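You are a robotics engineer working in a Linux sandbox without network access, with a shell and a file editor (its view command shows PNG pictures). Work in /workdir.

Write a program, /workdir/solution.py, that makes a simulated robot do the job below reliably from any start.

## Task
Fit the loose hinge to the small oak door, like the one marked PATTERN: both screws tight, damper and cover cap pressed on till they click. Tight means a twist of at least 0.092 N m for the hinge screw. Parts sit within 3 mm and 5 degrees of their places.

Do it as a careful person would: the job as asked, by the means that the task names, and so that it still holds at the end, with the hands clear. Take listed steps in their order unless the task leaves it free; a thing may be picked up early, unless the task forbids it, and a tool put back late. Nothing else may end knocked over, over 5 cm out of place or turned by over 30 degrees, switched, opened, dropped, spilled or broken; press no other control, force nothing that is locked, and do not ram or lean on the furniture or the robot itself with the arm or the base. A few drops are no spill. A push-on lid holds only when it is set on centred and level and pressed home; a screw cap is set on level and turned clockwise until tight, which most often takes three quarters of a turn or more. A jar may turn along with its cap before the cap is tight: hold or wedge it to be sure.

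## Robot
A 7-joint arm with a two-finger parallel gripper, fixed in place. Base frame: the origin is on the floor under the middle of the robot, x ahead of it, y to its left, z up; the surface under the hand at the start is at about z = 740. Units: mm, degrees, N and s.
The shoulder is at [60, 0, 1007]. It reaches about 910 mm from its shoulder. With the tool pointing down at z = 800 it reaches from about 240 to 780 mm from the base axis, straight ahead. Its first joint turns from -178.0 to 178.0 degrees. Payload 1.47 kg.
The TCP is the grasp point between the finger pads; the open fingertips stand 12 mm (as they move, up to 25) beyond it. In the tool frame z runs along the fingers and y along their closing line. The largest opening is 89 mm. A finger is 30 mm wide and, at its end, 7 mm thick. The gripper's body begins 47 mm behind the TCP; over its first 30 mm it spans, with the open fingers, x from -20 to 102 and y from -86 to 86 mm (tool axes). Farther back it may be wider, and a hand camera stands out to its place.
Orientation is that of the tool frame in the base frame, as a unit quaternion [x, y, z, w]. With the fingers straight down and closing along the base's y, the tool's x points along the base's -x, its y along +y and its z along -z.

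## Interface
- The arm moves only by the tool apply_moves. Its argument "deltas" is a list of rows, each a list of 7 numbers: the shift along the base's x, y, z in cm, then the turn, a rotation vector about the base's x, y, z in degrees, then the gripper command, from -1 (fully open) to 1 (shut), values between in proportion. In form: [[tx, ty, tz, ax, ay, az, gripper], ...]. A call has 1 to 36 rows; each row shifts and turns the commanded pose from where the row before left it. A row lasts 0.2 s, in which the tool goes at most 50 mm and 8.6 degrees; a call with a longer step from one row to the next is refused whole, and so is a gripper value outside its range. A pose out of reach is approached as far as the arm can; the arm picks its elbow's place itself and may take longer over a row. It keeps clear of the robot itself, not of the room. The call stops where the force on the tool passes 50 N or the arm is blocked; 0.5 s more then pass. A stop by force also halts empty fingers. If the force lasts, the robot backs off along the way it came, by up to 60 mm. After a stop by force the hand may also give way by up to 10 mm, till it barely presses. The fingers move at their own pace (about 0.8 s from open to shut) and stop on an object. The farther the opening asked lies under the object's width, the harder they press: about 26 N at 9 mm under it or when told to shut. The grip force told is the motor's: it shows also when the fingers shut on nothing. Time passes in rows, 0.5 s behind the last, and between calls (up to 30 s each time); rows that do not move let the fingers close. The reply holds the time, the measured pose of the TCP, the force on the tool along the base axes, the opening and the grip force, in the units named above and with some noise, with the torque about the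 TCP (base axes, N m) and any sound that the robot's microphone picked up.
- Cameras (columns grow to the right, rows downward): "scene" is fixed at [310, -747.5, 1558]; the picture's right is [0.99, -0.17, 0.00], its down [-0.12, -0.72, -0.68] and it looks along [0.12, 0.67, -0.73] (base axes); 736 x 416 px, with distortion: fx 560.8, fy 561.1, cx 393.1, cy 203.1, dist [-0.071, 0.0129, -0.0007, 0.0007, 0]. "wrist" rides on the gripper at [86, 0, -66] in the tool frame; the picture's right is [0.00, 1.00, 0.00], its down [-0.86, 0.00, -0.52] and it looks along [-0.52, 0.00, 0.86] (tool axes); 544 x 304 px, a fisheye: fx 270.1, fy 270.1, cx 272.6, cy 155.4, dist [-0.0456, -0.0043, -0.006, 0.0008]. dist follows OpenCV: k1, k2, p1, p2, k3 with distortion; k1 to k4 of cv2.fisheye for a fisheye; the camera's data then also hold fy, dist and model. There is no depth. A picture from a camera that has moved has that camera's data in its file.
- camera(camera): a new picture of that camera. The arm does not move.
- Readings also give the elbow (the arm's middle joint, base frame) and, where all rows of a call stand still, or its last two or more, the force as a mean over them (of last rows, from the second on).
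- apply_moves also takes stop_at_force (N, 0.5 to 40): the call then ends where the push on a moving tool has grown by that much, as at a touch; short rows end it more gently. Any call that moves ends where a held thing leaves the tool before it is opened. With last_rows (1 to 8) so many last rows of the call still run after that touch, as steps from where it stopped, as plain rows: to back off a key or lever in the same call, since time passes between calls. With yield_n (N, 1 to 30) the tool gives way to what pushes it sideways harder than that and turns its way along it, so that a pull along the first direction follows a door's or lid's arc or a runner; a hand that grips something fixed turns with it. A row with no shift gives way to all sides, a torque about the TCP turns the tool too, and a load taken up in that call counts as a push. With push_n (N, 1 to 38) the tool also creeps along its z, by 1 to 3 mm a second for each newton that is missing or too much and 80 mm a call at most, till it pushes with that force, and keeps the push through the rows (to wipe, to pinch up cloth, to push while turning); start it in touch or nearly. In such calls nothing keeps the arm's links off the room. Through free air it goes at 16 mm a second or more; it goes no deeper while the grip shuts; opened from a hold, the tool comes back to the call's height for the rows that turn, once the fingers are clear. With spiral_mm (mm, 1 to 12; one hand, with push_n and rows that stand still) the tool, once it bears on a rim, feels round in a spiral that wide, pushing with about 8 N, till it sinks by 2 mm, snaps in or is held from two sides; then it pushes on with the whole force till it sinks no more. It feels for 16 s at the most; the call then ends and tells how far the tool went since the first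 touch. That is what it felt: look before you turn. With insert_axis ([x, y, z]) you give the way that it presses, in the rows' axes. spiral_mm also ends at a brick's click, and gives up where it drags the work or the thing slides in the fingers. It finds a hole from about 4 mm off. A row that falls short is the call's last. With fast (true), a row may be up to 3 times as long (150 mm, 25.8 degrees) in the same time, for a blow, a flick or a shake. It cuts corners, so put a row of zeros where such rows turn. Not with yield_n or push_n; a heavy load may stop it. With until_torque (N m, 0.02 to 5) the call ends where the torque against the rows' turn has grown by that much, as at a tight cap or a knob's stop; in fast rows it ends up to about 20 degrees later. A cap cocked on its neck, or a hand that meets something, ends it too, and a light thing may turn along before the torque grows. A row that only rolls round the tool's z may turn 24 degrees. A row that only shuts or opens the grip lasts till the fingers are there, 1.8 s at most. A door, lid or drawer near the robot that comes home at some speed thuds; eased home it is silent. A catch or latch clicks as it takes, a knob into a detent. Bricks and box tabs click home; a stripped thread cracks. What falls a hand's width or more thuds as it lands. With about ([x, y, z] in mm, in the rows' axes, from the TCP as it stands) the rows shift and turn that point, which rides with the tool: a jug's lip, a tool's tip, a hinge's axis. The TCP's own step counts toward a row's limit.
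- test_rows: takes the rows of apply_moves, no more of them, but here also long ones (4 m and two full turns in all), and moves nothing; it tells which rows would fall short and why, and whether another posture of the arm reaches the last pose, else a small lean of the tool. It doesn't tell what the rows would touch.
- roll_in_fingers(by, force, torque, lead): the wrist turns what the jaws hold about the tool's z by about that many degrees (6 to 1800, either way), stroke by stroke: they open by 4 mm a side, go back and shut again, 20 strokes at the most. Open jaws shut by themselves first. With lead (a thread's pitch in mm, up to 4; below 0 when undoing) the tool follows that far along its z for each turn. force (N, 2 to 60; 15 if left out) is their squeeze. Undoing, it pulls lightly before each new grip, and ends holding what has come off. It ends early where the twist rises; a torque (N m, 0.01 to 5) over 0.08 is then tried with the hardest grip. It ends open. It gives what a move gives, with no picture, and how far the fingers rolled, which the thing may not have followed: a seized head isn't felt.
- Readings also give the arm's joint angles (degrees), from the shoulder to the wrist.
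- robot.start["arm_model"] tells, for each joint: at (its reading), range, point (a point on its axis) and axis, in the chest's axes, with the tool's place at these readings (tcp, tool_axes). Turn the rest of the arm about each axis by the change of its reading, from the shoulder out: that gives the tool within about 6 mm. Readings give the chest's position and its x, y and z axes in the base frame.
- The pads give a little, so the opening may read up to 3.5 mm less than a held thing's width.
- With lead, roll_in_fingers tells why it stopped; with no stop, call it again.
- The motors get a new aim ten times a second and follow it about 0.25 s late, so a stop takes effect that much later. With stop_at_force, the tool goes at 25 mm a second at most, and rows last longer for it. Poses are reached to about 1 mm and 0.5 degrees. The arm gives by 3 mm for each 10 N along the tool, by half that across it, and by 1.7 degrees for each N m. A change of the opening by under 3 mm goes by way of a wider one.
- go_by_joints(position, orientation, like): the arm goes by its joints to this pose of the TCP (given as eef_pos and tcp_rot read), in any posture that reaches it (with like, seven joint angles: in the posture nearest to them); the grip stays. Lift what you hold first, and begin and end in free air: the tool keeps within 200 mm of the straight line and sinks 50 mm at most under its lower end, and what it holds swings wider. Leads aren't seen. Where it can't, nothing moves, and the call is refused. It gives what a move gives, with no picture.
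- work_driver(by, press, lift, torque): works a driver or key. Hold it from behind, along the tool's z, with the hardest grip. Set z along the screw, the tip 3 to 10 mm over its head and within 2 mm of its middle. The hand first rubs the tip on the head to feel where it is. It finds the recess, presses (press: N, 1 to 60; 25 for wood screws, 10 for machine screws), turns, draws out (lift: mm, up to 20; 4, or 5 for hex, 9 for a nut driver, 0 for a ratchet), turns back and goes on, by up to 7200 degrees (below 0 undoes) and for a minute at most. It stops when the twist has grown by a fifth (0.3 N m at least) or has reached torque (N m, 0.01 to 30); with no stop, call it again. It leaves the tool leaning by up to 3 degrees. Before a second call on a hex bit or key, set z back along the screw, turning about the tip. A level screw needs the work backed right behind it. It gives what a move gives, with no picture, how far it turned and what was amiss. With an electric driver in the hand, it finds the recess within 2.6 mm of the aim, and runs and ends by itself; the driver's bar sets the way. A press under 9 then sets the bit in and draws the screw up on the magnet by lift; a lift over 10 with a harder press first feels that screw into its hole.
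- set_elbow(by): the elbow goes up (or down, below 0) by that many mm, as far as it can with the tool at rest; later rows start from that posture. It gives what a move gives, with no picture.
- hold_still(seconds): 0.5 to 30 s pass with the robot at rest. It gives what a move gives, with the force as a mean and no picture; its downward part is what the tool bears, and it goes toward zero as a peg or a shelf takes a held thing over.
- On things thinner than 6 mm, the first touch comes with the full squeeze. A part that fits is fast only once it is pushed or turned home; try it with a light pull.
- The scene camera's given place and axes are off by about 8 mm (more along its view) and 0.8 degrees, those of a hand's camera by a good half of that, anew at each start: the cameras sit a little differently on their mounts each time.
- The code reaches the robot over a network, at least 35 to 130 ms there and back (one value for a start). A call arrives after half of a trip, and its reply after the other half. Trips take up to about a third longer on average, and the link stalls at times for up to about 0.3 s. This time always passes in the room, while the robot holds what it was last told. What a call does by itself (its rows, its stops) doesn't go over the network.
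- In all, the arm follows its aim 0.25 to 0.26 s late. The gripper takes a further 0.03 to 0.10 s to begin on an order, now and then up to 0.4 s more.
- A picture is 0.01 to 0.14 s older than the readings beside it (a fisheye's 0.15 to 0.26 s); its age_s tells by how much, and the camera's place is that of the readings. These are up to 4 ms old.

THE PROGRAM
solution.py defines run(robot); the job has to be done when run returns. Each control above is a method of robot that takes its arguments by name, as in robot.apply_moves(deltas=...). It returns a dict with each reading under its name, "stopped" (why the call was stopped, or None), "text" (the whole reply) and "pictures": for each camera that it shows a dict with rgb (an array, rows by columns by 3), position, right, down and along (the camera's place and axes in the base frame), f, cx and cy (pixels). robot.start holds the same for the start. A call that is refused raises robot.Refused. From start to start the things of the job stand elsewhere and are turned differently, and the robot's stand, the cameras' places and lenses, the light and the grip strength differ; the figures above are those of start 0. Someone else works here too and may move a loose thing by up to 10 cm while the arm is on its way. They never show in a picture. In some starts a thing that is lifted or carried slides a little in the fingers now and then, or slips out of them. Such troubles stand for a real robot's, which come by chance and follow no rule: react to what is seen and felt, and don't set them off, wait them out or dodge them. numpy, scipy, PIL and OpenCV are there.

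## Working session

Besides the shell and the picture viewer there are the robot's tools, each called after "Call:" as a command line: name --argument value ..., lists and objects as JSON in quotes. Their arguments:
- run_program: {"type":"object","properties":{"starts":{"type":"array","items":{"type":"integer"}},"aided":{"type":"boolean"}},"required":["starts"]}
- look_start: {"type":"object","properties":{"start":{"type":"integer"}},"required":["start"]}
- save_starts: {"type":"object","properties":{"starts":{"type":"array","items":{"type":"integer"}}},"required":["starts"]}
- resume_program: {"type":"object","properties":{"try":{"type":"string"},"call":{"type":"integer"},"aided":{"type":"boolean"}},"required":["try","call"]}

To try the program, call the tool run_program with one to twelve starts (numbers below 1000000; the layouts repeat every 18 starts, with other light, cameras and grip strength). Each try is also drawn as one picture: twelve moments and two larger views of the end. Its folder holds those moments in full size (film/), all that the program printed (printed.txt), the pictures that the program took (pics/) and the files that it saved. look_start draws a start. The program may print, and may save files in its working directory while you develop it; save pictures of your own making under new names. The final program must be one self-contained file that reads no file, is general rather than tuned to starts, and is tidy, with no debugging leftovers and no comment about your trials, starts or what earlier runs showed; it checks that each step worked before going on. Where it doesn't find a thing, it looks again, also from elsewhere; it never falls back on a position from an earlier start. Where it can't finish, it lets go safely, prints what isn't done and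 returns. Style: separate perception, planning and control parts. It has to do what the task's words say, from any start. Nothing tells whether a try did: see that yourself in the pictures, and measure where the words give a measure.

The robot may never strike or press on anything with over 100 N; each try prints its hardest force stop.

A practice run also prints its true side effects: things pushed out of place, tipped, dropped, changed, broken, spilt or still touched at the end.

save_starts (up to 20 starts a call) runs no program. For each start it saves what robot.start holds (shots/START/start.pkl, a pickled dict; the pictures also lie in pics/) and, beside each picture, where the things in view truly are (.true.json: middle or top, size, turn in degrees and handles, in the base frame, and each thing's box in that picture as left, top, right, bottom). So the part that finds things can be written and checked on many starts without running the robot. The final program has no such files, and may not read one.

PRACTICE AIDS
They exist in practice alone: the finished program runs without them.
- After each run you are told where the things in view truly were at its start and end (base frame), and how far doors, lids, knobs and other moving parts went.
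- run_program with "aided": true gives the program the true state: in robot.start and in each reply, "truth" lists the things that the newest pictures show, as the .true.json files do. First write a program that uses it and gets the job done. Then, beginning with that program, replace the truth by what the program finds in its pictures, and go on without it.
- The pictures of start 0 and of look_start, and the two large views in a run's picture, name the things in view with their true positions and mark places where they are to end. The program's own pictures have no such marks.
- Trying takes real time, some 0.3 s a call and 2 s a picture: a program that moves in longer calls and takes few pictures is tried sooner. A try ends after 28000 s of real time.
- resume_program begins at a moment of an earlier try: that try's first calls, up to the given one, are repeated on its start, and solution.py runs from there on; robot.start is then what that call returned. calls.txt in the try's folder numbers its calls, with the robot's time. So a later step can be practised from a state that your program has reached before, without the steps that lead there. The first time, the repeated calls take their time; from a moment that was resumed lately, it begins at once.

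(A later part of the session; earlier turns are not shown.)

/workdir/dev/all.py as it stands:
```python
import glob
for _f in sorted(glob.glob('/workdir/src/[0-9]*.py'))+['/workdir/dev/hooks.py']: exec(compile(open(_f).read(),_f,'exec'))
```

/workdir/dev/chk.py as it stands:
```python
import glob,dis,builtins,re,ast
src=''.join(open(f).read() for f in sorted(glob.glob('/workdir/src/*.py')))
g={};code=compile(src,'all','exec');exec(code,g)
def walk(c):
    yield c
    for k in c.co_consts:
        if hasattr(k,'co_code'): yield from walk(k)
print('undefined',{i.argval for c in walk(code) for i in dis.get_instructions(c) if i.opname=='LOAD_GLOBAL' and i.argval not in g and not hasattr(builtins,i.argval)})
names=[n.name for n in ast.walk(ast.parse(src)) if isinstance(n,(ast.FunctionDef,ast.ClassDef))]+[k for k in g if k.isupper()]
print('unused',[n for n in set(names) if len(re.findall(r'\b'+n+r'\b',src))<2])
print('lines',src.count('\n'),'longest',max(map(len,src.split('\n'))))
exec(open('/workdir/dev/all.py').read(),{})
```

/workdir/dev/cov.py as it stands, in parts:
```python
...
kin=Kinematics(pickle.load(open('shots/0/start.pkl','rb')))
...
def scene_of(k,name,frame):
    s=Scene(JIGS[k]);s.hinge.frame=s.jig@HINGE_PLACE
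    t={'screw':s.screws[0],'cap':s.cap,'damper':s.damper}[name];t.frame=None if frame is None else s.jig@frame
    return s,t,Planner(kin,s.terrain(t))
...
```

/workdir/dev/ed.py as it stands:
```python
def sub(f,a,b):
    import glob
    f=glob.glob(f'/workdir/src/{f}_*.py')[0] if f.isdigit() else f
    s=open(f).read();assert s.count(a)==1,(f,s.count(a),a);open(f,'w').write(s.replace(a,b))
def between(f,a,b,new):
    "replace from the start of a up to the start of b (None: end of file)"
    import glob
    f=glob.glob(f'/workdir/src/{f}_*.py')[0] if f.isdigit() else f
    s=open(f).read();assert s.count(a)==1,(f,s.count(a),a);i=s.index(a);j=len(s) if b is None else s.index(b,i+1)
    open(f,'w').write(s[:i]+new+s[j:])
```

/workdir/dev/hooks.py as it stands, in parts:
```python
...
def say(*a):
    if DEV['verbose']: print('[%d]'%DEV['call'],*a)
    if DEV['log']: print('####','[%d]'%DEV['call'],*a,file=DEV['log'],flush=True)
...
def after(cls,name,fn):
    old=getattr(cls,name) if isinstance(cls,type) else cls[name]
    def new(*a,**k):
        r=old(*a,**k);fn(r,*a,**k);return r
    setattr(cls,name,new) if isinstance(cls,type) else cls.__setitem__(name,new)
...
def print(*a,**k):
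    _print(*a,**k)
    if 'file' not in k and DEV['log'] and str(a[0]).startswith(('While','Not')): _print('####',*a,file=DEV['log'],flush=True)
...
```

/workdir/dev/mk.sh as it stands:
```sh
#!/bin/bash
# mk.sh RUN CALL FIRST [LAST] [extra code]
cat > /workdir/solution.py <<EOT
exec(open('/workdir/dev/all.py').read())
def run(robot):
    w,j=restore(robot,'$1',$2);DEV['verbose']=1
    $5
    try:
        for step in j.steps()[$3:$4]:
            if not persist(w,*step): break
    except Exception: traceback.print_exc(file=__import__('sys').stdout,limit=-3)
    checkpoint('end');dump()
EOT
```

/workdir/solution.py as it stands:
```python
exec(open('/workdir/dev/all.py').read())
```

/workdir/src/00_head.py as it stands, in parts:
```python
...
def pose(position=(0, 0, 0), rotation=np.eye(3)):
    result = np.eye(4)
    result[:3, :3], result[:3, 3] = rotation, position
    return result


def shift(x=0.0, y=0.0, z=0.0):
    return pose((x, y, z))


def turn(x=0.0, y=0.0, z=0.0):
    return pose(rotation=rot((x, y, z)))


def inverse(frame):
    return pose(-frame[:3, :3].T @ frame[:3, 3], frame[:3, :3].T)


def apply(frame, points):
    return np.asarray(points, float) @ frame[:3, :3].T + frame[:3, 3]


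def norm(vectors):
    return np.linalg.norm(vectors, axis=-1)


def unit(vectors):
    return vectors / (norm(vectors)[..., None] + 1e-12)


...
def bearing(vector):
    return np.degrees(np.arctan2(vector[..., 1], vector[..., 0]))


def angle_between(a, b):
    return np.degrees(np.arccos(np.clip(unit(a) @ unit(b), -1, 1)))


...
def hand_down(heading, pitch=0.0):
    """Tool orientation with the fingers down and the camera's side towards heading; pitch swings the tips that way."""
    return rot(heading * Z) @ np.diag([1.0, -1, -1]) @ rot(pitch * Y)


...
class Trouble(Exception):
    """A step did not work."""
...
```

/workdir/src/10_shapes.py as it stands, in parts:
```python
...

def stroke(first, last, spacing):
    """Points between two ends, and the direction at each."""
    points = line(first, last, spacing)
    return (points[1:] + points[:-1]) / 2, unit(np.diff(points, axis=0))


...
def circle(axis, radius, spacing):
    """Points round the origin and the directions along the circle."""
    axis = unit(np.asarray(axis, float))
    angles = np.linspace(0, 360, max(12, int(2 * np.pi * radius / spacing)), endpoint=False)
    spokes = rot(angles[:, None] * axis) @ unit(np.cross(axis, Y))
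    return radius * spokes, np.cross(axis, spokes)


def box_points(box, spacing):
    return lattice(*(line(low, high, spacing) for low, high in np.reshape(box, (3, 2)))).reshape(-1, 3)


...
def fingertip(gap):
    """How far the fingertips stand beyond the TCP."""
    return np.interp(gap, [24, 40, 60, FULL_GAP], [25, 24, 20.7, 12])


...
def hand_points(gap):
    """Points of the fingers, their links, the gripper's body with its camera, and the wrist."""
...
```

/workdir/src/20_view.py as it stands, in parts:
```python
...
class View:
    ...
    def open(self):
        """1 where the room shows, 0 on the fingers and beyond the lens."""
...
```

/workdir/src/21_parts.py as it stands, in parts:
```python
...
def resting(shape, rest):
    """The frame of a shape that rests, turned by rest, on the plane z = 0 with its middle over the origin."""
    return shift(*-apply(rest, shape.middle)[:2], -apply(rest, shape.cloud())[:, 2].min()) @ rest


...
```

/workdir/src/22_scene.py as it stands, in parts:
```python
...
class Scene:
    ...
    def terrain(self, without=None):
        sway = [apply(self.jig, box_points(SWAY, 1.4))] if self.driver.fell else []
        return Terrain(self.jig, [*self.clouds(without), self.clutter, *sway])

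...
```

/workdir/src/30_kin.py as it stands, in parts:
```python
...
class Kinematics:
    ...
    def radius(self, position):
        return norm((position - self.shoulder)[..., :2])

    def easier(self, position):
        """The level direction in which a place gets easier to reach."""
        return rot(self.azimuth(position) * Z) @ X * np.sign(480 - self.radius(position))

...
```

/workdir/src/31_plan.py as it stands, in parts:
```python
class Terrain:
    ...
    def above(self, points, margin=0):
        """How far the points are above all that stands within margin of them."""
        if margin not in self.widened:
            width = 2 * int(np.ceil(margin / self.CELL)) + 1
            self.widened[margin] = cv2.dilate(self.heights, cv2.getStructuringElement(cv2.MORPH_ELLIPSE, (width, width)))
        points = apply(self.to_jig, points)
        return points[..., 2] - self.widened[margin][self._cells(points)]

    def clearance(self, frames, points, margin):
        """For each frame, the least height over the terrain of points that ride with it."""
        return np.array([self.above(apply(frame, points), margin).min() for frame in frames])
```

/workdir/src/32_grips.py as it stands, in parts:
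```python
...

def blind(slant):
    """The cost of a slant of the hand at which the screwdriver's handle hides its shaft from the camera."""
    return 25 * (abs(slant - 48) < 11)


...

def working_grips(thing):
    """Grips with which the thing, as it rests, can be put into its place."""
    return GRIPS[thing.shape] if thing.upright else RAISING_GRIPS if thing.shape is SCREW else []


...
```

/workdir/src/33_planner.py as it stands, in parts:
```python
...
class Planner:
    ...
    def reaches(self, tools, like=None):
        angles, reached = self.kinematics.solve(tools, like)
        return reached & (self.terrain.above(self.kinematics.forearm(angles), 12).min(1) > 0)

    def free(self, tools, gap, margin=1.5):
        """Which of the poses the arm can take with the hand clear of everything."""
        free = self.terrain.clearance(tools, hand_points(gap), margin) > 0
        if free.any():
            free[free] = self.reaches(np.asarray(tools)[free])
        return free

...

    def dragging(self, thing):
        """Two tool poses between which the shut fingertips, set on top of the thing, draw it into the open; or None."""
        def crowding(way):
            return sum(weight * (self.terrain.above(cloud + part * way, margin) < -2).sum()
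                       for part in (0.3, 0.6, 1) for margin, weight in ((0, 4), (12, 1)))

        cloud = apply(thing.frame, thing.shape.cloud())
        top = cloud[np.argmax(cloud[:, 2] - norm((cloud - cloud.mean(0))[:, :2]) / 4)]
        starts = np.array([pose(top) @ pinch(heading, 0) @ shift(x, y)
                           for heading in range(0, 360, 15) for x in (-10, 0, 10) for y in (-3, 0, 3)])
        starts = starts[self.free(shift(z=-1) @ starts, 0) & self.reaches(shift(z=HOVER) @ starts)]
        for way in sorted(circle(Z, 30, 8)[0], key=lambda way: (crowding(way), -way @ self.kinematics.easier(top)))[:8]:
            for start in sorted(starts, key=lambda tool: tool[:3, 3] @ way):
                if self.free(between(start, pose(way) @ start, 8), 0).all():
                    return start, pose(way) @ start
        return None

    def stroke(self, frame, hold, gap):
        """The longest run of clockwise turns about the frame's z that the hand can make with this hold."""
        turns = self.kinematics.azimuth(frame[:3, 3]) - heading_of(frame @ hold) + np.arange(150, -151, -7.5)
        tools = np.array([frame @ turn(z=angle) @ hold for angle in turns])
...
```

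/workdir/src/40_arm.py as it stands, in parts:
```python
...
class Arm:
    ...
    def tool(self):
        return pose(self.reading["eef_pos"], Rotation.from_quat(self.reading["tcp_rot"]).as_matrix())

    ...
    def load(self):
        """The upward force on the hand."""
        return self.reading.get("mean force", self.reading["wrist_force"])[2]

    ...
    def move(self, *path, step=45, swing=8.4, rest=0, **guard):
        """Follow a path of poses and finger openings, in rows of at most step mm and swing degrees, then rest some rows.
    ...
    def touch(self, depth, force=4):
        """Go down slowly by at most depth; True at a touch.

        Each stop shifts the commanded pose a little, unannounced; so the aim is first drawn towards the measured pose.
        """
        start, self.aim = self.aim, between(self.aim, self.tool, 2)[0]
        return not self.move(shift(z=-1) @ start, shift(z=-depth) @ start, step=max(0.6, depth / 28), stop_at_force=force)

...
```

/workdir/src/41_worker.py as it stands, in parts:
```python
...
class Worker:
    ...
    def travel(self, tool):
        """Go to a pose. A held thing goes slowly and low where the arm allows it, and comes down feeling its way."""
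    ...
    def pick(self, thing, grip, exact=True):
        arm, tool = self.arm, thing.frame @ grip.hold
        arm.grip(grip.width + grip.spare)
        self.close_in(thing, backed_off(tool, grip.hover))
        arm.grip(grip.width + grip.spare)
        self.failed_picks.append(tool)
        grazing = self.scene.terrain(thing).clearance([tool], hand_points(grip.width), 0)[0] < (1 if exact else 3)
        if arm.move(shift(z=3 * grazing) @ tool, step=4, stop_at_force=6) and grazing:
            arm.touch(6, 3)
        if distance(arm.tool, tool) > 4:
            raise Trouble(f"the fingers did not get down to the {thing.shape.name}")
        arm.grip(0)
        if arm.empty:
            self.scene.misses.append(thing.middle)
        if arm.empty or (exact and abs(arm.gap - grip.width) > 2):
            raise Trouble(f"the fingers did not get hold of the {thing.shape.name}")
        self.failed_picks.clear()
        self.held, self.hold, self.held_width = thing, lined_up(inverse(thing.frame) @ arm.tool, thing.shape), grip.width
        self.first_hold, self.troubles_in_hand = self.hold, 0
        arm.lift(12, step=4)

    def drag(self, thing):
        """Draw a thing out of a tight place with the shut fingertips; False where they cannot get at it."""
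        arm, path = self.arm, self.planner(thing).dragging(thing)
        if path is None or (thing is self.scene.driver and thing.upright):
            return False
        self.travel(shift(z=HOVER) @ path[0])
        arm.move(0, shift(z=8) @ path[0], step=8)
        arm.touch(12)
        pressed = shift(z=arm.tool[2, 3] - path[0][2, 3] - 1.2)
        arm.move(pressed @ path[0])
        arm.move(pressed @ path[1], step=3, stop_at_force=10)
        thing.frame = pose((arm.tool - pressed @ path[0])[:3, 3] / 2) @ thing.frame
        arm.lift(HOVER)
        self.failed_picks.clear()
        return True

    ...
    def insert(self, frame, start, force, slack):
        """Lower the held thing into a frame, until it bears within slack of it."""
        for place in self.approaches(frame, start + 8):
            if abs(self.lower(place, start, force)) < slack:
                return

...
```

```bash
cd /workdir && cat > dev/cov2.py <<'E'
exec(open('dev/cov.py').read().split("if __name__")[0])
def poke(heading,pitch,roll):
    rotation=hand_down(heading,pitch)@rot(roll*X)
    tips=box_points((-15,15,-7,7,25,25),7)@rotation.T
    return pose(-tips[tips[:,2]<tips[:,2].min()+.1].mean(0),rotation)
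LE=sorted(itertools.product((0,15,-15,30,-30,45,-45,60),(0,15,-15,30,-30,45,-45)),key=lambda l:np.hypot(*l))
POKES=np.array([poke(h,*l) for l in LE for h in range(0,360,15)])
def test(r):
    k,name,f,grip,drag=r;s,t,p=scene_of(k,name,f)
    def crowding(way):
        return sum(weight * (p.terrain.above(cloud + part * way, margin) < -2).sum() for part in (0.3, 0.6, 1) for margin, weight in ((0, 4), (12, 1)))
    cloud=apply(t.frame,t.shape.cloud());top = cloud[np.argmax(cloud[:, 2] - norm((cloud - cloud.mean(0))[:, :2]) / 4)]
    ways=sorted(circle(Z, 30, 8)[0], key=lambda way: (crowding(way), -way @ kin.easier(top)))[:8]
    full=s.terrain();res=[]
    def first(starts,way,terr):
        ok=terr.clearance(starts,hand_points(0),1.5)>0;starts=starts[ok]
        for part in (.25,.5,.75,1):
            if len(starts): starts=starts[p.terrain.clearance(pose(part*way)@starts,hand_points(0),1.5)>0]
        if len(starts): starts=starts[p.reaches(starts)&p.reaches(pose(way)@starts)&p.reaches(shift(z=HOVER)@starts)]
        return round(angle_between(starts[0][:3,2],-Z)) if len(starts) else None
    a=b=None
    for i,way in enumerate(ways):
        if a is None and (x:=first(pose(top-Z)@POKES,way,p.terrain)) is not None: a=(i,x)
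        back=-((cloud-cloud.mean(0))@unit(way)).min()
        for more in (3,6,10,18):
            if b is None and (x:=first(pose((*cloud.mean(0)[:2],cloud[:,2].min()+2)-unit(way)*(back+more))@POKES,way,full)) is not None: b=(i,x,more)
    return name,apply(f,t.shape.middle).round().astype(int).tolist(),int(k),int(kin.radius(top)),'press',a,'rake',b
R=[r for r in pickle.load(open('dev/cov.pkl','rb')) if not(r[3] or r[4])]
R.append((2,'screw',shift(2.1,-84.5,0)@turn(z=-86)@resting(SCREW,SCREW_LYING),0,0))
for x in sorted(Pool(2).map(test,R,3),key=lambda x:x[:2]): print(*x)
E
time OMP_NUM_THREADS=1 OPENBLAS_NUM_THREADS=1 python3 dev/cov2.py
```

```text
cap [18, -180, 6] 15 850 press None rake None
cap [19, -179, 6] 0 762 press (0, 45) rake None
cap [43, -176, 6] 13 767 press (0, 47) rake (6, 60, 6)
cap [59, -178, 6] 13 794 press (0, 47) rake (2, 61, 10)
cap [72, -176, 6] 5 775 press (4, 47) rake (0, 61, 6)
cap [75, -154, 6] 11 763 press None rake None
cap [75, -105, 12] 15 813 press (0, 41) rake None
cap [75, -103, 6] 14 762 press (0, 41) rake None
cap [84, -98, 6] 14 777 press (0, 30) rake None
cap [88, -110, 6] 14 777 press (0, 30) rake None
cap [96, -173, 12] 0 810 press None rake None
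cap [98, -170, 12] 13 808 press None rake None
cap [111, -174, 6] 13 824 press None rake None
cap [111, -94, 6] 9 758 press (0, 30) rake None
cap [144, -176, 6] 1 877 press None rake None
cap [146, -171, 6] 0 843 press (3, 47) rake None
cap [160, 110, 12] 5 775 press (0, 30) rake None
cap [161, 171, 12] 8 777 press (0, 30) rake None
cap [163, -179, 6] 9 849 press (0, 45) rake None
cap [169, -39, 12] 3 867 press (0, 45) rake None
damper [61, -166, 10] 0 781 press (4, 61) rake (1, 52, 18)
damper [72, -153, 10] 5 761 press None rake None
damper [74, -179, 12] 14 811 press None rake (3, 52, 18)
damper [74, -106, 10] 7 616 press (0, 33) rake None
damper [79, -172, 10] 14 806 press None rake (1, 45, 18)
damper [81, -173, 10] 1 824 press None rake None
damper [84, -154, 10] 5 769 press None rake None
damper [87, -132, 12] 9 748 press (0, 30) rake None
damper [88, -179, 10] 8 854 press None rake None
damper [89, -131, 12] 0 777 press (0, 41) rake None
damper [92, -177, 10] 0 815 press None rake None
damper [95, -178, 10] 0 802 press None rake None
damper [103, -104, 10] 8 832 press (0, 61) rake None
damper [108, -171, 12] 1 846 press None rake None
damper [119, -101, 12] 3 885 press (6, 60) rake None
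damper [123, -170, 10] 4 862 press None rake None
damper [144, -170, 10] 1 884 press None rake None
damper [145, -172, 10] 8 894 press None rake None
damper [157, 203, 10] 5 764 press (0, 30) rake None
damper [166, 11, 10] 3 821 press (0, 41) rake None
screw [-96, -134, 4] 15 786 press (0, 21) rake None
screw [-91, 135, 4] 8 541 press None rake None
screw [-75, -92, 4] 3 780 press (0, 30) rake None
screw [-56, 141, 16] 13 520 press None rake None
screw [-54, -20, 16] 1 632 press None rake None
screw [-54, 204, 16] 9 495 press None rake None
screw [-53, -31, 16] 15 700 press (2, 30) rake None
screw [-51, 157, 16] 5 559 press None rake None
screw [-51, 158, 16] 13 516 press None rake None
screw [-49, 203, 16] 8 568 press None rake None
screw [-47, -86, 4] 10 515 press (2, 21) rake (1, 15, 18)
screw [-40, -35, 16] 3 748 press (0, 33) rake None
screw [-25, -169, 4] 15 840 press (0, 47) rake None
screw [-11, -174, 4] 15 849 press (0, 45) rake None
screw [-7, -94, 4] 5 669 press (1, 30) rake None
screw [-5, -64, 16] 14 671 press (0, 15) rake None
screw [-1, -132, 18] 3 845 press (0, 41) rake None
screw [2, -84, 4] 2 550 press (0, 30) rake None
screw [4, -144, 18] 5 699 press None rake None
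screw [5, -141, 18] 12 567 press None rake None
screw [13, -167, 4] 7 581 press (0, 33) rake None
screw [34, -92, 4] 13 712 press None rake None
screw [35, -83, 4] 2 586 press None rake None
screw [36, -96, 4] 2 587 press None rake None
screw [47, -91, 4] 1 761 press None rake None
screw [49, 280, 4] 4 605 press (0, 47) rake None
screw [52, -173, 4] 12 618 press (0, 30) rake (0, 61, 6)
screw [53, -170, 4] 14 785 press (0, 60) rake None
screw [53, -93, 4] 16 556 press None rake None
screw [53, -93, 4] 1 765 press None rake None
screw [53, -85, 4] 12 590 press None rake None
screw [55, -85, 4] 2 603 press None rake None
screw [58, -171, 4] 9 749 press (0, 45) rake (2, 64, 10)
screw [60, -86, 4] 17 613 press None rake None
screw [63, -166, 4] 13 777 press None rake None
screw [67, -151, 4] 10 653 press None rake None
screw [68, -135, 4] 6 577 press None rake None
screw [74, -138, 4] 3 889 press None rake None
screw [75, -113, 4] 5 749 press None rake None
screw [76, -82, 4] 8 784 press None rake None
screw [78, -125, 4] 3 887 press None rake None
screw [86, -87, 4] 6 611 press (6, 15) rake None
screw [102, -67, 16] 4 779 press None rake None
screw [114, -80, 4] 12 638 press (0, 15) rake None
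screw [116, -83, 4] 9 747 press (0, 15) rake None
screw [120, -88, 4] 8 831 press (0, 47) rake None
screw [137, -94, 4] 14 809 press (0, 33) rake (0, 33, 10)
screw [147, -81, 4] 5 808 press (0, 30) rake None
screw [147, -61, 4] 14 806 press None rake None
screw [149, 142, 4] 8 774 press (7, 21) rake None
screw [150, -11, 4] 0 771 press (0, 33) rake None
screw [150, 54, 4] 4 767 press (0, 21) rake None
screw [150, 58, 4] 14 759 press (0, 33) rake None
screw [151, -42, 4] 8 837 press (7, 41) rake None
screw [151, 91, 4] 6 746 press (0, 15) rake None
screw [151, 121, 4] 1 780 press None rake None
screw [151, 252, 4] 5 764 press (0, 47) rake None
screw [152, -61, 4] 1 834 press None rake None
screw [152, 105, 4] 9 714 press (0, 15) rake None
screw [153, 112, 4] 0 731 press (0, 15) rake None
screw [153, 257, 4] 5 765 press (0, 21) rake (7, 47, 10)
screw [155, -74, 4] 3 890 press None rake None
screw [155, -8, 4] 15 760 press (0, 21) rake None
screw [155, 162, 4] 13 719 press (0, 15) rake None
screw [158, 126, 4] 14 747 press (0, 15) rake (0, 21, 3)
screw [159, -10, 4] 5 797 press (0, 30) rake None
screw [159, 216, 4] 1 774 press (0, 21) rake (0, 33, 3)
screw [159, 278, 4] 6 852 press (0, 41) rake None
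real	2m12.148s
user	4m20.384s
sys	0m0.502s
```

```bash
cd /workdir && python3 - <<'E'
import sys;sys.path.insert(0,'dev')
from ed import *
between('33','    def dragging','    def stroke','''    def dragging(self, thing):
        """Two tool poses between which the shut fingertips, set on top of the thing, draw it into the open; or None."""
        def crowding(way):
            depths = [-self.terrain.above(cloud + part * way, margin) for part in (0.3, 0.6, 1) for margin in (0, 12, 45)]
            return 4 * np.mean(np.array(depths[::3]) > 2) + np.mean(np.array(depths[1::3]) > 2) + np.mean(depths[2::3]) / 200

        cloud = apply(thing.frame, thing.shape.cloud())
        aims = cloud.mean(0) + np.vstack([0 * Z, circle(Z, thing.shape.size / 2, 99)[0][::3]])
        tops = [cloud[np.argmax(cloud[:, 2] - norm((cloud - aim)[:, :2]) / 2)] for aim in aims]
        ways = sorted(circle(Z, 30, 8)[0], key=lambda way: crowding(way) - way @ self.kinematics.easier(tops[0]) / 3000)
        for top, pokes in itertools.product(tops, (FLAT_POKES, LEANING_POKES)):
            starts = pose(top) @ pokes
            starts = starts[self.free(shift(z=-1) @ starts, 0)]
            for way in ways[:8]:
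                for start in sorted(starts, key=lambda tool: 600 * tool[2, 2] + apply(tool, fingertip(0) * Z) @ unit(way)):
                    if self.free([shift(z=HOVER) @ start, *between(start, pose(way) @ start, 8)], 0).all():
                        return start, pose(way) @ start
        return None

''')
sub('32','def blind(slant)','''def poke(heading, pitch, roll):
    """The tool's pose that puts the lowest edge or corner of the shut fingertips on the origin."""
    rotation = hand_down(heading, pitch) @ rot(roll * X)
    return pose(rotation=rotation) @ pose(np.sign(rotation[2].round(3)) * (15, 7, fingertip(0)))


def blind(slant)''')
sub('32','''

def working_grips''','''FLAT_POKES = np.array([poke(heading, 0, 0) @ shift(x, y) for heading in range(0, 360, 15) for x in (-10, 0, 10) for y in (-3, 0, 3)])
LEANING_POKES = np.array([poke(*angles) for angles in itertools.product(range(0, 360, 15), range(-45, 61, 15), range(-45, 46, 15))])


def working_grips''')
E
cat > dev/cov2.py <<'E'
exec(open('dev/cov.py').read().split("if __name__")[0])
def test(r):
    k,name,f,grip,drag=r;s,t,p=scene_of(k,name,f);t0=time.time();d=p.dragging(t)
    return name,apply(f,t.shape.middle).round().astype(int).tolist(),int(k),drag,d and (round(angle_between(d[0][:3,2],-Z)),round(bearing((inverse(s.jig)@(d[1]-d[0]))[:3,3]))),'%.0fs'%(time.time()-t0)
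R=[r for r in pickle.load(open('dev/cov.pkl','rb')) if not r[3] and r[1]=='screw']
R.append((2,'screw',shift(2.1,-84.5,0)@turn(z=-86)@resting(SCREW,SCREW_LYING),0,0))
for x in sorted(Pool(2).map(test,R,3),key=lambda x:x[:2]): print(*x[1:],end='; ')
for p in LEANING_POKES[::97]: print(apply(p,hand_points(0))[:,2].min().round(2),end=' ')
E
time OMP_NUM_THREADS=1 OPENBLAS_NUM_THREADS=1 python3 dev/cov2.py
```

```text
[-96, -134, 4] 15 False (21, 166) 0s; [-96, -37, 4] 2 True (0, -149) 0s; [-91, 135, 4] 8 False (0, -176) 0s; [-79, -88, 4] 6 True (0, 164) 0s; [-75, -92, 4] 3 False (30, -176) 0s; [-65, -95, 4] 12 True (0, -180) 0s; [-56, 141, 16] 13 False None 1s; [-54, -20, 16] 1 False (0, -84) 0s; [-54, 146, 16] 2 True (0, -70) 0s; [-54, 204, 16] 9 False (33, 86) 0s; [-53, -31, 16] 15 False (21, -84) 1s; [-51, 157, 16] 5 False None 1s; [-51, 158, 16] 13 False (0, -86) 0s; [-51, 209, 16] 16 True (0, 70) 0s; [-49, 134, 16] 10 True (0, -70) 0s; [-49, 203, 16] 8 False (0, 90) 0s; [-47, -86, 4] 10 False (21, -164) 0s; [-42, 213, 16] 10 True (0, 86) 0s; [-41, 218, 16] 15 True (0, 104) 0s; [-40, -35, 16] 3 False (33, -98) 0s; [-40, 216, 16] 17 True (0, 102) 0s; [-37, 34, 16] 3 True (0, 106) 0s; [-35, -91, 4] 9 True (0, -180) 0s; [-32, 147, 16] 2 True (0, -117) 0s; [-25, -169, 4] 15 False (47, -100) 0s; [-21, -82, 4] 17 True (0, -164) 0s; [-20, -94, 4] 11 True (0, -180) 0s; [-18, -87, 4] 13 True (0, -164) 0s; [-18, -85, 4] 5 True (0, -162) 0s; [-16, -94, 4] 10 True (0, -180) 0s; [-11, -174, 4] 15 False (47, -115) 0s; [-7, -94, 4] 5 False (30, 166) 0s; [-5, -64, 16] 14 False (15, -119) 0s; [-1, -132, 18] 3 False (41, 168) 0s; [2, -84, 4] 2 0 (30, -180) 0s; [4, -144, 18] 5 False (45, -178) 0s; [5, -141, 18] 12 False None 0s; [13, -167, 4] 7 False (33, -117) 0s; [14, 269, 4] 16 True (0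, 149) 0s; [20, 263, 4] 9 True (0, 149) 0s; [21, 275, 4] 13 True (0, 180) 0s; [34, -92, 4] 13 False None 0s; [35, -83, 4] 2 False None 0s; [36, -96, 4] 2 False None 0s; [37, 272, 4] 13 True (0, 180) 0s; [47, -91, 4] 1 False None 0s; [49, 280, 4] 4 False (47, -23) 0s; [52, -173, 4] 12 False (30, -102) 0s; [53, -170, 4] 14 False (60, -104) 0s; [53, -93, 4] 16 False None 0s; [53, -93, 4] 1 False None 0s; [53, -85, 4] 12 False None 0s; [54, 273, 4] 3 True (0, -4) 0s; [55, -85, 4] 2 False None 0s; [58, -171, 4] 9 False (45, -102) 0s; [60, -86, 4] 17 False None 0s; [61, 280, 4] 9 True (0, -8) 0s; [63, -166, 4] 13 False None 1s; [63, 266, 4] 16 True (0, 23) 0s; [67, -151, 4] 10 False None 1s; [68, -135, 4] 6 False None 1s; [74, -138, 4] 3 False None 1s; [75, -113, 4] 5 False (41, 25) 0s; [76, -82, 4] 8 False None 1s; [78, -125, 4] 3 False None 1s; [78, 277, 4] 11 True (0, -8) 0s; [86, -87, 4] 6 False (15, -23) 0s; [102, -67, 16] 4 False None 1s; [114, -80, 4] 12 False (15, -86) 0s; [116, -83, 4] 9 False (15, -86) 0s; [120, -88, 4] 8 False (47, -98) 0s; [136, 272, 4] 4 True (0, 8) 0s; [136, 274, 4] 12 True (0, -8) 0s; [137, -94, 4] 14 False (30, -88) 0s; [147, -81, 4] 5 False (30, -84) 0s; [147, -61, 4] 14 False None 1s; [149, 142, 4] 8 False (21, 59) 1s; [150, -11, 4] 0 False (33, 8) 0s; [150, 54, 4] 4 False (21, 23) 0s; [150, 58, 4] 14 False (33, 6) 0s; [151, -42, 4] 8 False (41, 59) 1s; [151, 91, 4] 6 False (15, -8) 0s; [151, 121, 4] 1 False (30, 25) 1s; [151, 252, 4] 5 False (47, 10) 0s; [152, -61, 4] 1 False None 1s; [152, 105, 4] 9 False (15, 8) 0s; [153, 112, 4] 0 False (15, 8) 0s; [153, 257, 4] 5 False (21, 10) 0s; [155, -74, 4] 3 False None 1s; [155, -8, 4] 15 False (21, 10) 0s; [155, 162, 4] 13 False (15, 8) 0s; [158, 126, 4] 14 False (15, 6) 0s; [159, -10, 4] 5 False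 (30, 10) 0s; [159, 216, 4] 1 False (30, -6) 1s; [159, 278, 4] 6 False (45, -23) 2s; -29.0 0.0 0.0 0.0 0.0 0.0 0.0 0.0 -1.02 0.0 0.0 -5.66 0.0 0.0 
real	0m18.900s
user	0m36.263s
sys	0m0.447s
```

```bash
cd /workdir && cat >> dev/hooks.py <<'E'
after(Planner,'dragging',lambda d,p,t:say('drag',t.shape.name,d and (round(angle_between(d[0][:3,2],-Z)),round(bearing((p.terrain.to_jig@(d[1]-d[0]))[:3,3])))))
E
python3 dev/chk.py; dev/mk.sh 057_start92 79 1 2 "w.arm.aim=w.arm.tool;w.arm.opening=89;DEV['call']=157;w.scene.screws[0].frame=w.scene.jig@shift(2,-84,8)"
```

```text
undefined set()
unused []
lines 1911 longest 134
```

Call:
resume_program --try "057_start92" --call 157 --aided true

```text
start 92: the program ran to its end; ended at 925 s after 470 calls; force stops 1, the hardest at 50 N; side effects: none; picture: runs/058_start92/film.png
truly, at the start (base frame, mm): loose cup hinge middle [690.0, 367.0, 762.0], turned -65.0 degrees; hinge screw middle [716.0, -67.0, 743.0], turned -15.0 degrees; clip-on damper middle [480.0, 366.0, 750.0], turned -15.0 degrees; hinge cover cap middle [556.0, 391.0, 746.0], turned -169.0 degrees
truly, at the end (base frame, mm): loose cup hinge middle [568.0, 25.0, 776.0], turned -90.0 degrees; hinge screw middle [610.0, 49.0, 771.0], turned -51.0 degrees; hinge screw middle [716.0, -67.0, 743.0], turned -15.0 degrees; clip-on damper middle [480.0, 366.0, 750.0], turned -15.0 degrees; hinge cover cap middle [556.0, 391.0, 746.0], turned -169.0 degrees; orange cross screwdriver middle [639.0, -106.0, 833.0], turned 1.0 degrees; yellow plug middle [696.0, -71.0, 746.0], turned 155.0 degrees; red plug middle [613.0, -250.0, 746.0], turned -135.0 degrees; red link lead middle [555.0, -362.0, 743.0]
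[418] grip screw None
[418] grip screw None
[418] grip screw None
[418] drag screw (0, -180)
[442] examine screw at [-67. -88.   4.] 2.06 [-70.  80.   0.] mid [-63.2 -92.2   3.9] true [-63.3 -92.    2.8] yaw -165 tilt 79
[442] grip screw None
[442] grip screw None
[442] grip screw None
[442] grip screw None
[442] drag screw (0, -180)
[464] examine screw at [-78. -92.   5.] 1.86 [-97.  80.   0.] mid [-76.8 -90.9   3.9] true [-77.3 -91.    2.8] yaw -13 tilt 79
[464] grip screw None
[464] grip screw None
[464] grip screw None
[464] grip screw None
[464] drag screw (0, -180)
[488] examine screw at [-92. -91.   4.] 1.99 [-90.  80.   0.] mid [-90.7 -94.9   3.9] true [-90.3 -95.    2.8] yaw 167 tilt 79
[488] grip screw None
[488] grip screw None
[488] grip screw None
[488] grip screw None
[488] drag screw (0, -164)
[508] examine screw at [-105.  -99.    4.] 1.93 [-77.  80.   0.] mid [-101.6  -99.6    3.9] true [-101.3 -100.     2.8] yaw -135 tilt 79
While trying to set the first screw: the screw does not come to lie well.
[520] examine hinge at [-36.  -0.  36.] 1.85 [-0.1  0.1  0.3] mid [-35.9  -0.2  36. ] true [-36.3   0.   35.8] yaw -90 tilt 0
[533] examine screw at [-102. -100.    4.] 1.85 [-80.  80.   0.] mid [-101.3  -99.3    3.9] true [-101.3 -100.     2.8] yaw -135 tilt 79
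[533] grip screw None
[533] grip screw None
[533] grip screw (array([-22.4,  -2.1,  -9.1,  45.4, -75.9, -44.6]), 10, 6, 49)
[539] shows screw True 0.50 mid [-101.3  -99.3    3.9] true [-101.3 -100.     2.8] yaw -135 tilt 79
[546] lower screw -0.0 [ 0.25 -0.23] 
[558] examine screw at [-139. -121.    4.] 1.57 [93. 80.  0.] mid [-141.4 -121.7    3.9] true [-140.3 -121.     2.8] yaw 45 tilt 79
[558] grip screw None
[558] grip screw None
[558] grip screw (array([-21.2,   0.3,  -2.8, 163.2,  79.6, -16.5]), 9, 12, 37)
[564] shows screw True 0.28 mid [-141.4 -121.7    3.9] true [-140.3 -121.     2.8] yaw 45 tilt 79
[571] lower screw -0.3 [ 0.26 -0.21] 
[583] examine screw at [-139. -122.    4.] 1.63 [116.  80.   0.] mid [-138.4 -122.2    3.9] true [-138.3 -121.     2.8] yaw 59 tilt 79
[583] grip screw (array([-18.6,  -0. ,  15.3, 180. ,  20. ,  -0. ]), 9, 12, 60)
[589] shows screw True 0.26 mid [-138.4 -122.2    3.9] true [-138.3 -121.     2.8] yaw 59 tilt 79
[598] shows screw True 0.29 mid [ 6.5 23.  52.6] true [ 6.7 23.  54.8] yaw -47 tilt 2
[600] lower screw -0.9 [-0.58  0.28] 
[603] bites True
[606] finger pitch 0 stroke 135
[621] proud 3.5
[627] proud 2.0
[627] == end clock 924.6 real 473
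```

```bash
cd /workdir && grep -E "drag|examine screw|While" runs/058_start92/log.txt | cut -c1-170; grep -n -B6 -A3 "50 N\|passed" runs/058_start92/log.txt | cut -c1-330 | head -40
```

```text
#### [179] examine screw at [  2. -84.   1.] 2.09 [-83.  80.   0.] mid [  2.  -84.2   3.9] true [  2.7 -84.    2.8] yaw -7 tilt 79
#### [179] drag screw (33, -180)
#### While trying to set the first screw: the arm did not get there (stopped in row 4: the force on the tool passed its limit at 50 N (the readings are from after the sto
#### [207] examine screw at [  2. -84.   4.] 2.17 [-87.  80.   0.] mid [  2.1 -84.5   3.9] true [  2.7 -84.    2.8] yaw -7 tilt 79
#### [207] drag screw (30, -180)
#### [229] examine screw at [-13. -84.   4.] 2.20 [-97.  80.   0.] mid [ -5.8 -84.5   3.9] true [ -5.3 -84.    2.8] yaw 29 tilt 79
#### [229] drag screw (30, -180)
#### [253] examine screw at [-20. -85.   4.] 1.99 [-103.   80.    0.] mid [ -7.5 -83.8   3.9] true [ -7.3 -84.    3.8] yaw 166 tilt 89
#### [253] drag screw (21, -180)
#### [275] examine screw at [-22. -84.   4.] 2.00 [-107.   80.   -0.] mid [ -9.1 -83.8   3.9] true [ -9.3 -84.    2.8] yaw 152 tilt 79
#### [275] drag screw (0, -164)
#### [299] examine screw at [-24. -88.   4.] 2.47 [  0.   0. 180.] mid [-17.3 -95.1   8.3] true [-17.3 -95.    7.8] yaw 145 tilt 180
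#### [299] drag screw (0, -180)
#### [322] examine screw at [-33. -95.   8.] 2.22 [-7. 80.  0.] mid [-33.  -92.1   3.9] true [-32.3 -93.    2.8] yaw 50 tilt 79
#### [322] drag screw (0, -180)
#### [346] examine screw at [-48. -92.   4.] 2.24 [-7. 80.  0.] mid [-43.5 -92.1   3.9] true [-43.3 -92.    2.8] yaw 49 tilt 79
#### While trying to set the first screw: the screw does not come to lie well.
#### [370] examine screw at [-44. -92.   4.] 2.21 [-7. 80.  0.] mid [-44.3 -91.9   3.9] true [-43.3 -92.    2.8] yaw 49 tilt 79
#### [370] drag screw (0, 8)
#### [394] examine screw at [-29. -90.   5.] 2.42 [-17.  80.   0.] mid [-39.4 -84.1   3.9] true [-39.3 -84.    2.8] yaw -102 tilt 79
#### [394] drag screw (0, -164)
#### [418] examine screw at [-54. -88.   4.] 2.43 [-43.  80.   0.] mid [-52.5 -87.6   3.9] true [-52.3 -88.    2.8] yaw 46 tilt 79
#### [418] drag screw (0, -180)
#### [442] examine screw at [-67. -88.   4.] 2.06 [-70.  80.   0.] mid [-63.2 -92.2   3.9] true [-63.3 -92.    2.8] yaw -165 tilt 79
#### [442] drag screw (0, -180)
#### [464] examine screw at [-78. -92.   5.] 1.86 [-97.  80.   0.] mid [-76.8 -90.9   3.9] true [-77.3 -91.    2.8] yaw -13 tilt 79
#### [464] drag screw (0, -180)
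#### [488] examine screw at [-92. -91.   4.] 1.99 [-90.  80.   0.] mid [-90.7 -94.9   3.9] true [-90.3 -95.    2.8] yaw 167 tilt 79
#### [488] drag screw (0, -164)
#### [508] examine screw at [-105.  -99.    4.] 1.93 [-77.  80.   0.] mid [-101.6  -99.6    3.9] true [-101.3 -100.     2.8] yaw -135 tilt 79
#### While trying to set the first screw: the screw does not come to lie well.
#### [533] examine screw at [-102. -100.    4.] 1.85 [-80.  80.   0.] mid [-101.3  -99.3    3.9] true [-101.3 -100.     2.8] yaw -135 tilt 79
#### [558] examine screw at [-139. -121.    4.] 1.57 [93. 80.  0.] mid [-141.4 -121.7    3.9] true [-140.3 -121.     2.8] yaw 45 tilt 79
#### [583] examine screw at [-139. -122.    4.] 1.63 [116.  80.   0.] mid [-138.4 -122.2    3.9] true [-138.3 -121.     2.8] yaw 59 tilt 79
21-#### [179] grip screw None
22-#### [179] grip screw None
23-#### [179] grip screw None
24-#### [179] drag screw (33, -180)
25-180 235.3 apply 3 [0.0, 0.0, 105.4, 0.0, 0.0, 0.0]  -> [-38.1, -78.5, 220.8] hd -6 F [0.4, 0.1, 0.5] Mz 0.02 gap 89.0 q [-3, -8, -3, 140, -2, 17, 2] 
26-181 237.1 go_by 1 [0, 0, 0, 0, 0, 0]  -> [3.1, -87.9, 221.1] hd 64 F [0.5, 0.3, 0.4] Mz -0.02 gap 89.0 q [6, 18, 0, 98, -35, 72, -44] 
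27:182 238.4 apply 4 [0.0, 0.0, -150.0, 0.0, 0.0, 0.0]  -> [14.0, -90.6, 168.6] hd 62 F [-0.6, 0.2, 2.2] Mz 0.01 gap 89.1 q [6, 22, -1, 103, -40, 63, -36] ['stopped in row 4: the force on the tool passed its limit at 50 N (the readings are from after the stop); the c']
28:#### While trying to set the first screw: the arm did not get there (stopped in row 4: the force on the tool passed its limit at 50 N (the readings are from after the stop); the commanded pose is now the measured one).
29-183 239.5 apply 3 [0.0, 0.0, 0.0, 0.0, 0.0, 0.0]  -> [14.0, -90.2, 167.9] hd 63 F [0.16, 0.13, 0.17] Mz 0.03 gap 88.8 q [6, 22, -1, 102, -39, 63, -37] 
30-184 240.5 apply 2 [0.0, 0.0, 15.0, 0.0, 0.0, 0.0]  -> [14.4, -90.2, 183.1] hd 63 F [0.0, -1.3, 0.3] Mz -0.01 gap 88.8 q [6, 21, 0, 102, -38, 65, -38] 
31-185 241.6 apply 1 [0.0, 0.0, 20.0, 0.0, 0.0, 0.0]  -> [13.6, -89.8, 203.2] hd 63 F [0.1, -0.3, -0.3] Mz 0.01 gap 88.8 q [6, 20, 0, 100, -38, 67, -40] 
```

```bash
cd /workdir && python3 - <<'E'
import sys;sys.path.insert(0,'dev')
from ed import *
sub('33','for top, pokes in itertools.product(tops, (FLAT_POKES, LEANING_POKES)):','for choice, pokes, top in itertools.product((ways[:3], ways[3:8]), (FLAT_POKES, LEANING_POKES), tops):')
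sub('33','for way in ways[:8]:','for way in choice:')
sub('41','''        self.travel(shift(z=HOVER) @ path[0])
        arm.move(0, shift(z=8) @ path[0], step=8)
        arm.touch(12)
''','''        arm.grip(0)
        self.travel(shift(z=HOVER) @ path[0])
        if not arm.move(shift(z=5) @ path[0], step=4, stop_at_force=6):
            raise Trouble(f"the fingers did not get down to the {thing.shape.name}")
        arm.touch(9)
''')
E
python3 dev/chk.py; grep '####' runs/057_start94/log.txt | cut -c1-190 | head -60
```

```text
undefined set()
unused []
lines 1913 longest 134
#### [44] == seat the hinge clock 66.6 real 107
#### [57] examine hinge at [-36. 248.  14.] 2.06 [81.2 -5.1  0.8] mid [-35.6 247.8  14.4] true [-35.4 246.8  14.1] yaw -9 tilt 5
#### [57] grip hinge None
#### [57] grip hinge None
#### [57] grip hinge (array([ -40.7,   -5.8,   43.2, -150.8,   32. ,    3.3]), 18, 16, 94)
#### While trying to seat the hinge: the fingers did not get down to the hinge.
#### [81] examine hinge at [-36. 248.  14.] 2.04 [81.6 -5.1  0.8] mid [-35.1 247.9  14.5] true [-35.4 246.8  14.1] yaw -8 tilt 5
#### [81] grip hinge None
#### [81] grip hinge None
#### [81] grip hinge (array([-41.2, -12.6,  44. ,  28.9, -37. ,   7.8]), 18, 16, 118)
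#### [87] shows hinge True 1.15 mid [-35.1 247.9  14.5] true [-35.4 246.8  14.1] yaw -8 tilt 5
#### While trying to seat the hinge: the fingers did not get hold of the hinge.
#### [106] examine hinge at [-35. 248.  14.] 2.08 [82.  -5.1  0.5] mid [-39.5 251.   14.4] true [-39.4 249.8  14.1] yaw -8 tilt 5
#### [106] grip hinge None
#### [122] examine hinge at [-38. 266.  15.] 2.02 [81.7 -5.2  0.3] mid [-36.9 277.5  14.6] true [-37.4 276.8  14.1] yaw -8 tilt 5
#### [122] grip hinge (array([-35.,   0.,  31., 180.,   0.,   0.]), 18, 16, 4)
#### [127] shows hinge True 1.05 mid [-36.9 277.5  14.6] true [-37.4 276.8  14.1] yaw -8 tilt 5
#### While trying to seat the hinge: it slipped out of the fingers.
#### [144] examine hinge at [ 38. 266.   5.] 0.69 [-96.2 -13.9  14.8] mid [ 22.8 290.5  27.3] true [-22.4 267.8  16.1] yaw -20 tilt 13
#### [156] cands hinge 1.93 [-22. 269.  16.]
#### [165] examine hinge at [-22. 269.  16.] 2.03 [ 70.8  -5.1 -10.9] mid [-21.8 269.   16.3] true [-22.4 267.8  16.1] yaw -20 tilt 13
#### [165] grip hinge (array([-35.,   0.,  31.,   0.,   0.,  -0.]), 18, 16, 4)
#### [169] shows hinge True 1.28 mid [-21.8 269.   16.3] true [-22.4 267.8  16.1] yaw -20 tilt 13
#### [175] shows hinge True 0.44 mid [-34.2  -0.4  60. ] true [-36.3   0.8  50.1] yaw -90 tilt 7
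#### [177] lower hinge 10.3 [ 1.82 -0.26] 
#### [179] lower hinge 10.8 [ 1.69 -0.1 ] 
#### [182] lower hinge 10.5 [ 2.11 -0.56] 
#### [185] lower hinge 10.2 [1.93 0.31] 
#### [188] lower hinge 10.1 [ 1.21 -0.92] 
#### While trying to seat the hinge: it slipped out of the fingers.
#### [202] examine hinge at [-32.  43.  17.] 1.91 [-21.1  -0.2  -0.4] mid [-33.5  13.   36. ] true [-34.3  12.8  36.1] yaw -111 tilt 0
#### [202] grip hinge (array([-42.,   0.,  34.,   0.,   0.,  -0.]), 18, 16, 6)
#### [208] shows hinge True 1.23 mid [-33.5  13.   36. ] true [-34.3  12.8  36.1] yaw -111 tilt 0
#### [214] shows hinge True 1.09 mid [-36.7   0.6  59.4] true [-37.3   0.8  60.1] yaw -90 tilt 0
#### [216] lower hinge 10.0 [ 1.63 -0.88] 
#### [218] lower hinge -0.4 [-0.02  0.01] 
#### [232] examine hinge at [-36.   0.  36.] 1.97 [-0.1  0.   0.5] mid [-35.3   0.3  36.3] true [-36.3  -0.2  36.1] yaw -90 tilt 0
#### [233] == set the first screw clock 348.5 real 313
#### [242] examine hinge at [-35.   0.  36.] 2.01 [-0.1 -0.   0.3] mid [-35.4   0.3  36.3] true [-36.3  -0.2  36.1] yaw -90 tilt 0
#### [251] examine screw at [-126.    7.    8.] 2.30 [0. 0. 0.] mid [-124.9    7.1    8.3] true [-124.3    7.8    8.1] yaw 34 tilt 0
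#### [251] grip screw (array([ 6. ,  0. , 18.5,  0. ,  0. , -0. ]), 9, 12, -10)
#### [255] shows screw True 0.46 mid [-124.9    7.1    8.3] true [-124.3    7.8    8.1] yaw 34 tilt 0
#### [262] shows screw True 0.39 mid [ 6.3 22.4 52.1] true [ 6.7 22.9 53.1] yaw 128 tilt 1
#### [264] lower screw -0.2 [ 0.18 -0.07] 
#### [267] bites True
#### [270] finger pitch 0 stroke 135
#### [285] proud 3.5
#### [292] proud 1.3
#### [292] == set the second screw clock 495.9 real 392
#### [304] examine screw at [-152. -217.    8.] 1.86 [0. 0. 0.] mid [-149.5 -214.8    8.3] true [-149.3 -214.2    8.1] yaw -38 tilt 0
#### [304] grip screw (array([  3. ,  -5.2,  18.5, -60. ,   0. ,  -0. ]), 9, 12, -10)
#### [308] shows screw True 0.54 mid [-149.5 -214.8    8.3] true [-149.3 -214.2    8.1] yaw -38 tilt 0
#### [315] shows screw True 0.39 mid [  6.5 -23.3  52.3] true [  5.7 -23.1  53.1] yaw 42 tilt 0
#### [317] lower screw -0.3 [-0.12 -0.23] 
#### [320] bites True
#### [323] finger pitch 0 stroke 120
#### [339] proud 4.2
#### [347] proud 1.4
#### [347] == square the hinge clock 642.1 real 466
#### [358] examine hinge at [-35.   0.  36.] 1.90 [-1.9 -0.   0.1] mid [-35.5   1.4  36.2] true [-36.3   1.8  36.1] yaw -92 tilt 0
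```

Call:
resume_program --try "057_start92" --call 157 --aided true

```text
start 92: the program ran to its end; ended at 720 s after 337 calls; force stops 0; side effects: none; picture: runs/059_start92/film.png
truly, at the start (base frame, mm): loose cup hinge middle [690.0, 367.0, 762.0], turned -65.0 degrees; hinge screw middle [716.0, -67.0, 743.0], turned -15.0 degrees; clip-on damper middle [480.0, 366.0, 750.0], turned -15.0 degrees; hinge cover cap middle [556.0, 391.0, 746.0], turned -169.0 degrees
truly, at the end (base frame, mm): loose cup hinge middle [568.0, 26.0, 776.0], turned -91.0 degrees; hinge screw middle [610.0, 49.0, 771.0], turned 134.0 degrees; hinge screw middle [716.0, -67.0, 743.0], turned -15.0 degrees; clip-on damper middle [480.0, 366.0, 750.0], turned -15.0 degrees; hinge cover cap middle [556.0, 391.0, 746.0], turned -169.0 degrees; orange cross screwdriver middle [639.0, -105.0, 833.0], turned 0.0 degrees; yellow plug middle [696.0, -71.0, 746.0], turned 155.0 degrees; red plug middle [613.0, -250.0, 746.0], turned -135.0 degrees; red link lead middle [555.0, -362.0, 743.0]
e
[264] grip screw None
[264] drag screw (0, -180)
[287] examine screw at [-38. -83.   4.] 2.21 [-93.  80.  -0.] mid [-38.  -83.6   3.9] true [-38.3 -84.    3.8] yaw 0 tilt 88
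[287] grip screw None
[287] grip screw None
[287] grip screw None
[287] grip screw None
[287] drag screw (0, -180)
[312] examine screw at [-53. -84.   4.] 2.26 [-87.  80.   0.] mid [-54.  -83.6   3.9] true [-53.3 -84.    3.8] yaw -176 tilt 89
[312] grip screw None
[312] grip screw None
[312] grip screw None
[312] grip screw None
[312] drag screw (0, -180)
[337] examine screw at [-69. -84.   5.] 2.04 [-87.  80.   0.] mid [-70.4 -83.6   3.9] true [-70.3 -84.    3.8] yaw 170 tilt 87
[337] grip screw None
[337] grip screw None
[337] grip screw None
[337] grip screw None
[337] drag screw (0, -180)
[358] examine screw at [-85. -84.   4.] 1.98 [-90.  80.   0.] mid [-85.4 -84.2   3.9] true [-85.3 -84.    3.8] yaw -3 tilt 89
[358] grip screw None
[358] grip screw None
[358] grip screw None
[358] grip screw None
[358] drag screw (0, -164)
[381] examine screw at [-100.  -88.    5.] none true [-119.3 -125.     2.8] yaw -166 tilt 79
[393] cands screw 1.72 [-120. -126.    4.] 0.94 [  5. -27.  34.] 0.87 [-44. 337.   4.] 0.77 [-2. 17. 34.]
[404] examine screw at [-120. -126.    4.] 1.90 [73. 80. -0.] mid [-119.5 -125.7    3.9] true [-119.3 -125.     2.8] yaw -166 tilt 79
[404] grip screw None
[404] grip screw None
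[404] grip screw (array([-21.2,   0.3,  -2.8, -16.8, -79.6,  16.5]), 9, 12, 37)
[410] shows screw True 0.21 mid [-119.5 -125.7    3.9] true [-119.3 -125.     2.8] yaw -166 tilt 79
[417] lower screw 0.2 [-0.26 -0.2 ] 
[429] examine screw at [-139. -146.    4.] 1.65 [97. 80.  0.] mid [-139.3 -146.6    3.9] true [-138.2 -146.     2.8] yaw -129 tilt 79
While trying to set the first screw: the screw does not come to lie well.
[441] examine hinge at [-36.  -0.  36.] 1.86 [ 0.1 -0.2  0.2] mid [-35.8  -0.5  36.6] true [-36.3   0.   35.8] yaw -90 tilt 0
[450] examine screw at [-139. -147.    4.] 1.77 [107.  80.   0.] mid [-138.5 -146.4    3.9] true [-138.2 -146.     2.8] yaw -129 tilt 79
[450] grip screw (array([-18.6,  -0. ,  15.3, 180. ,  20. ,  -0. ]), 9, 12, 60)
[456] shows screw True 0.33 mid [-138.5 -146.4    3.9] true [-138.2 -146.     2.8] yaw -129 tilt 79
[465] shows screw True 0.27 mid [ 4.6 22.7 52.5] true [ 5.7 23.  52.8] yaw 135 tilt 1
[467] lower screw 0.1 [-0.66  0.02] 
[470] bites True
[473] finger pitch 0 stroke 135
[488] proud 3.5
[494] proud 1.9
[494] == end clock 719.5 real 286
```

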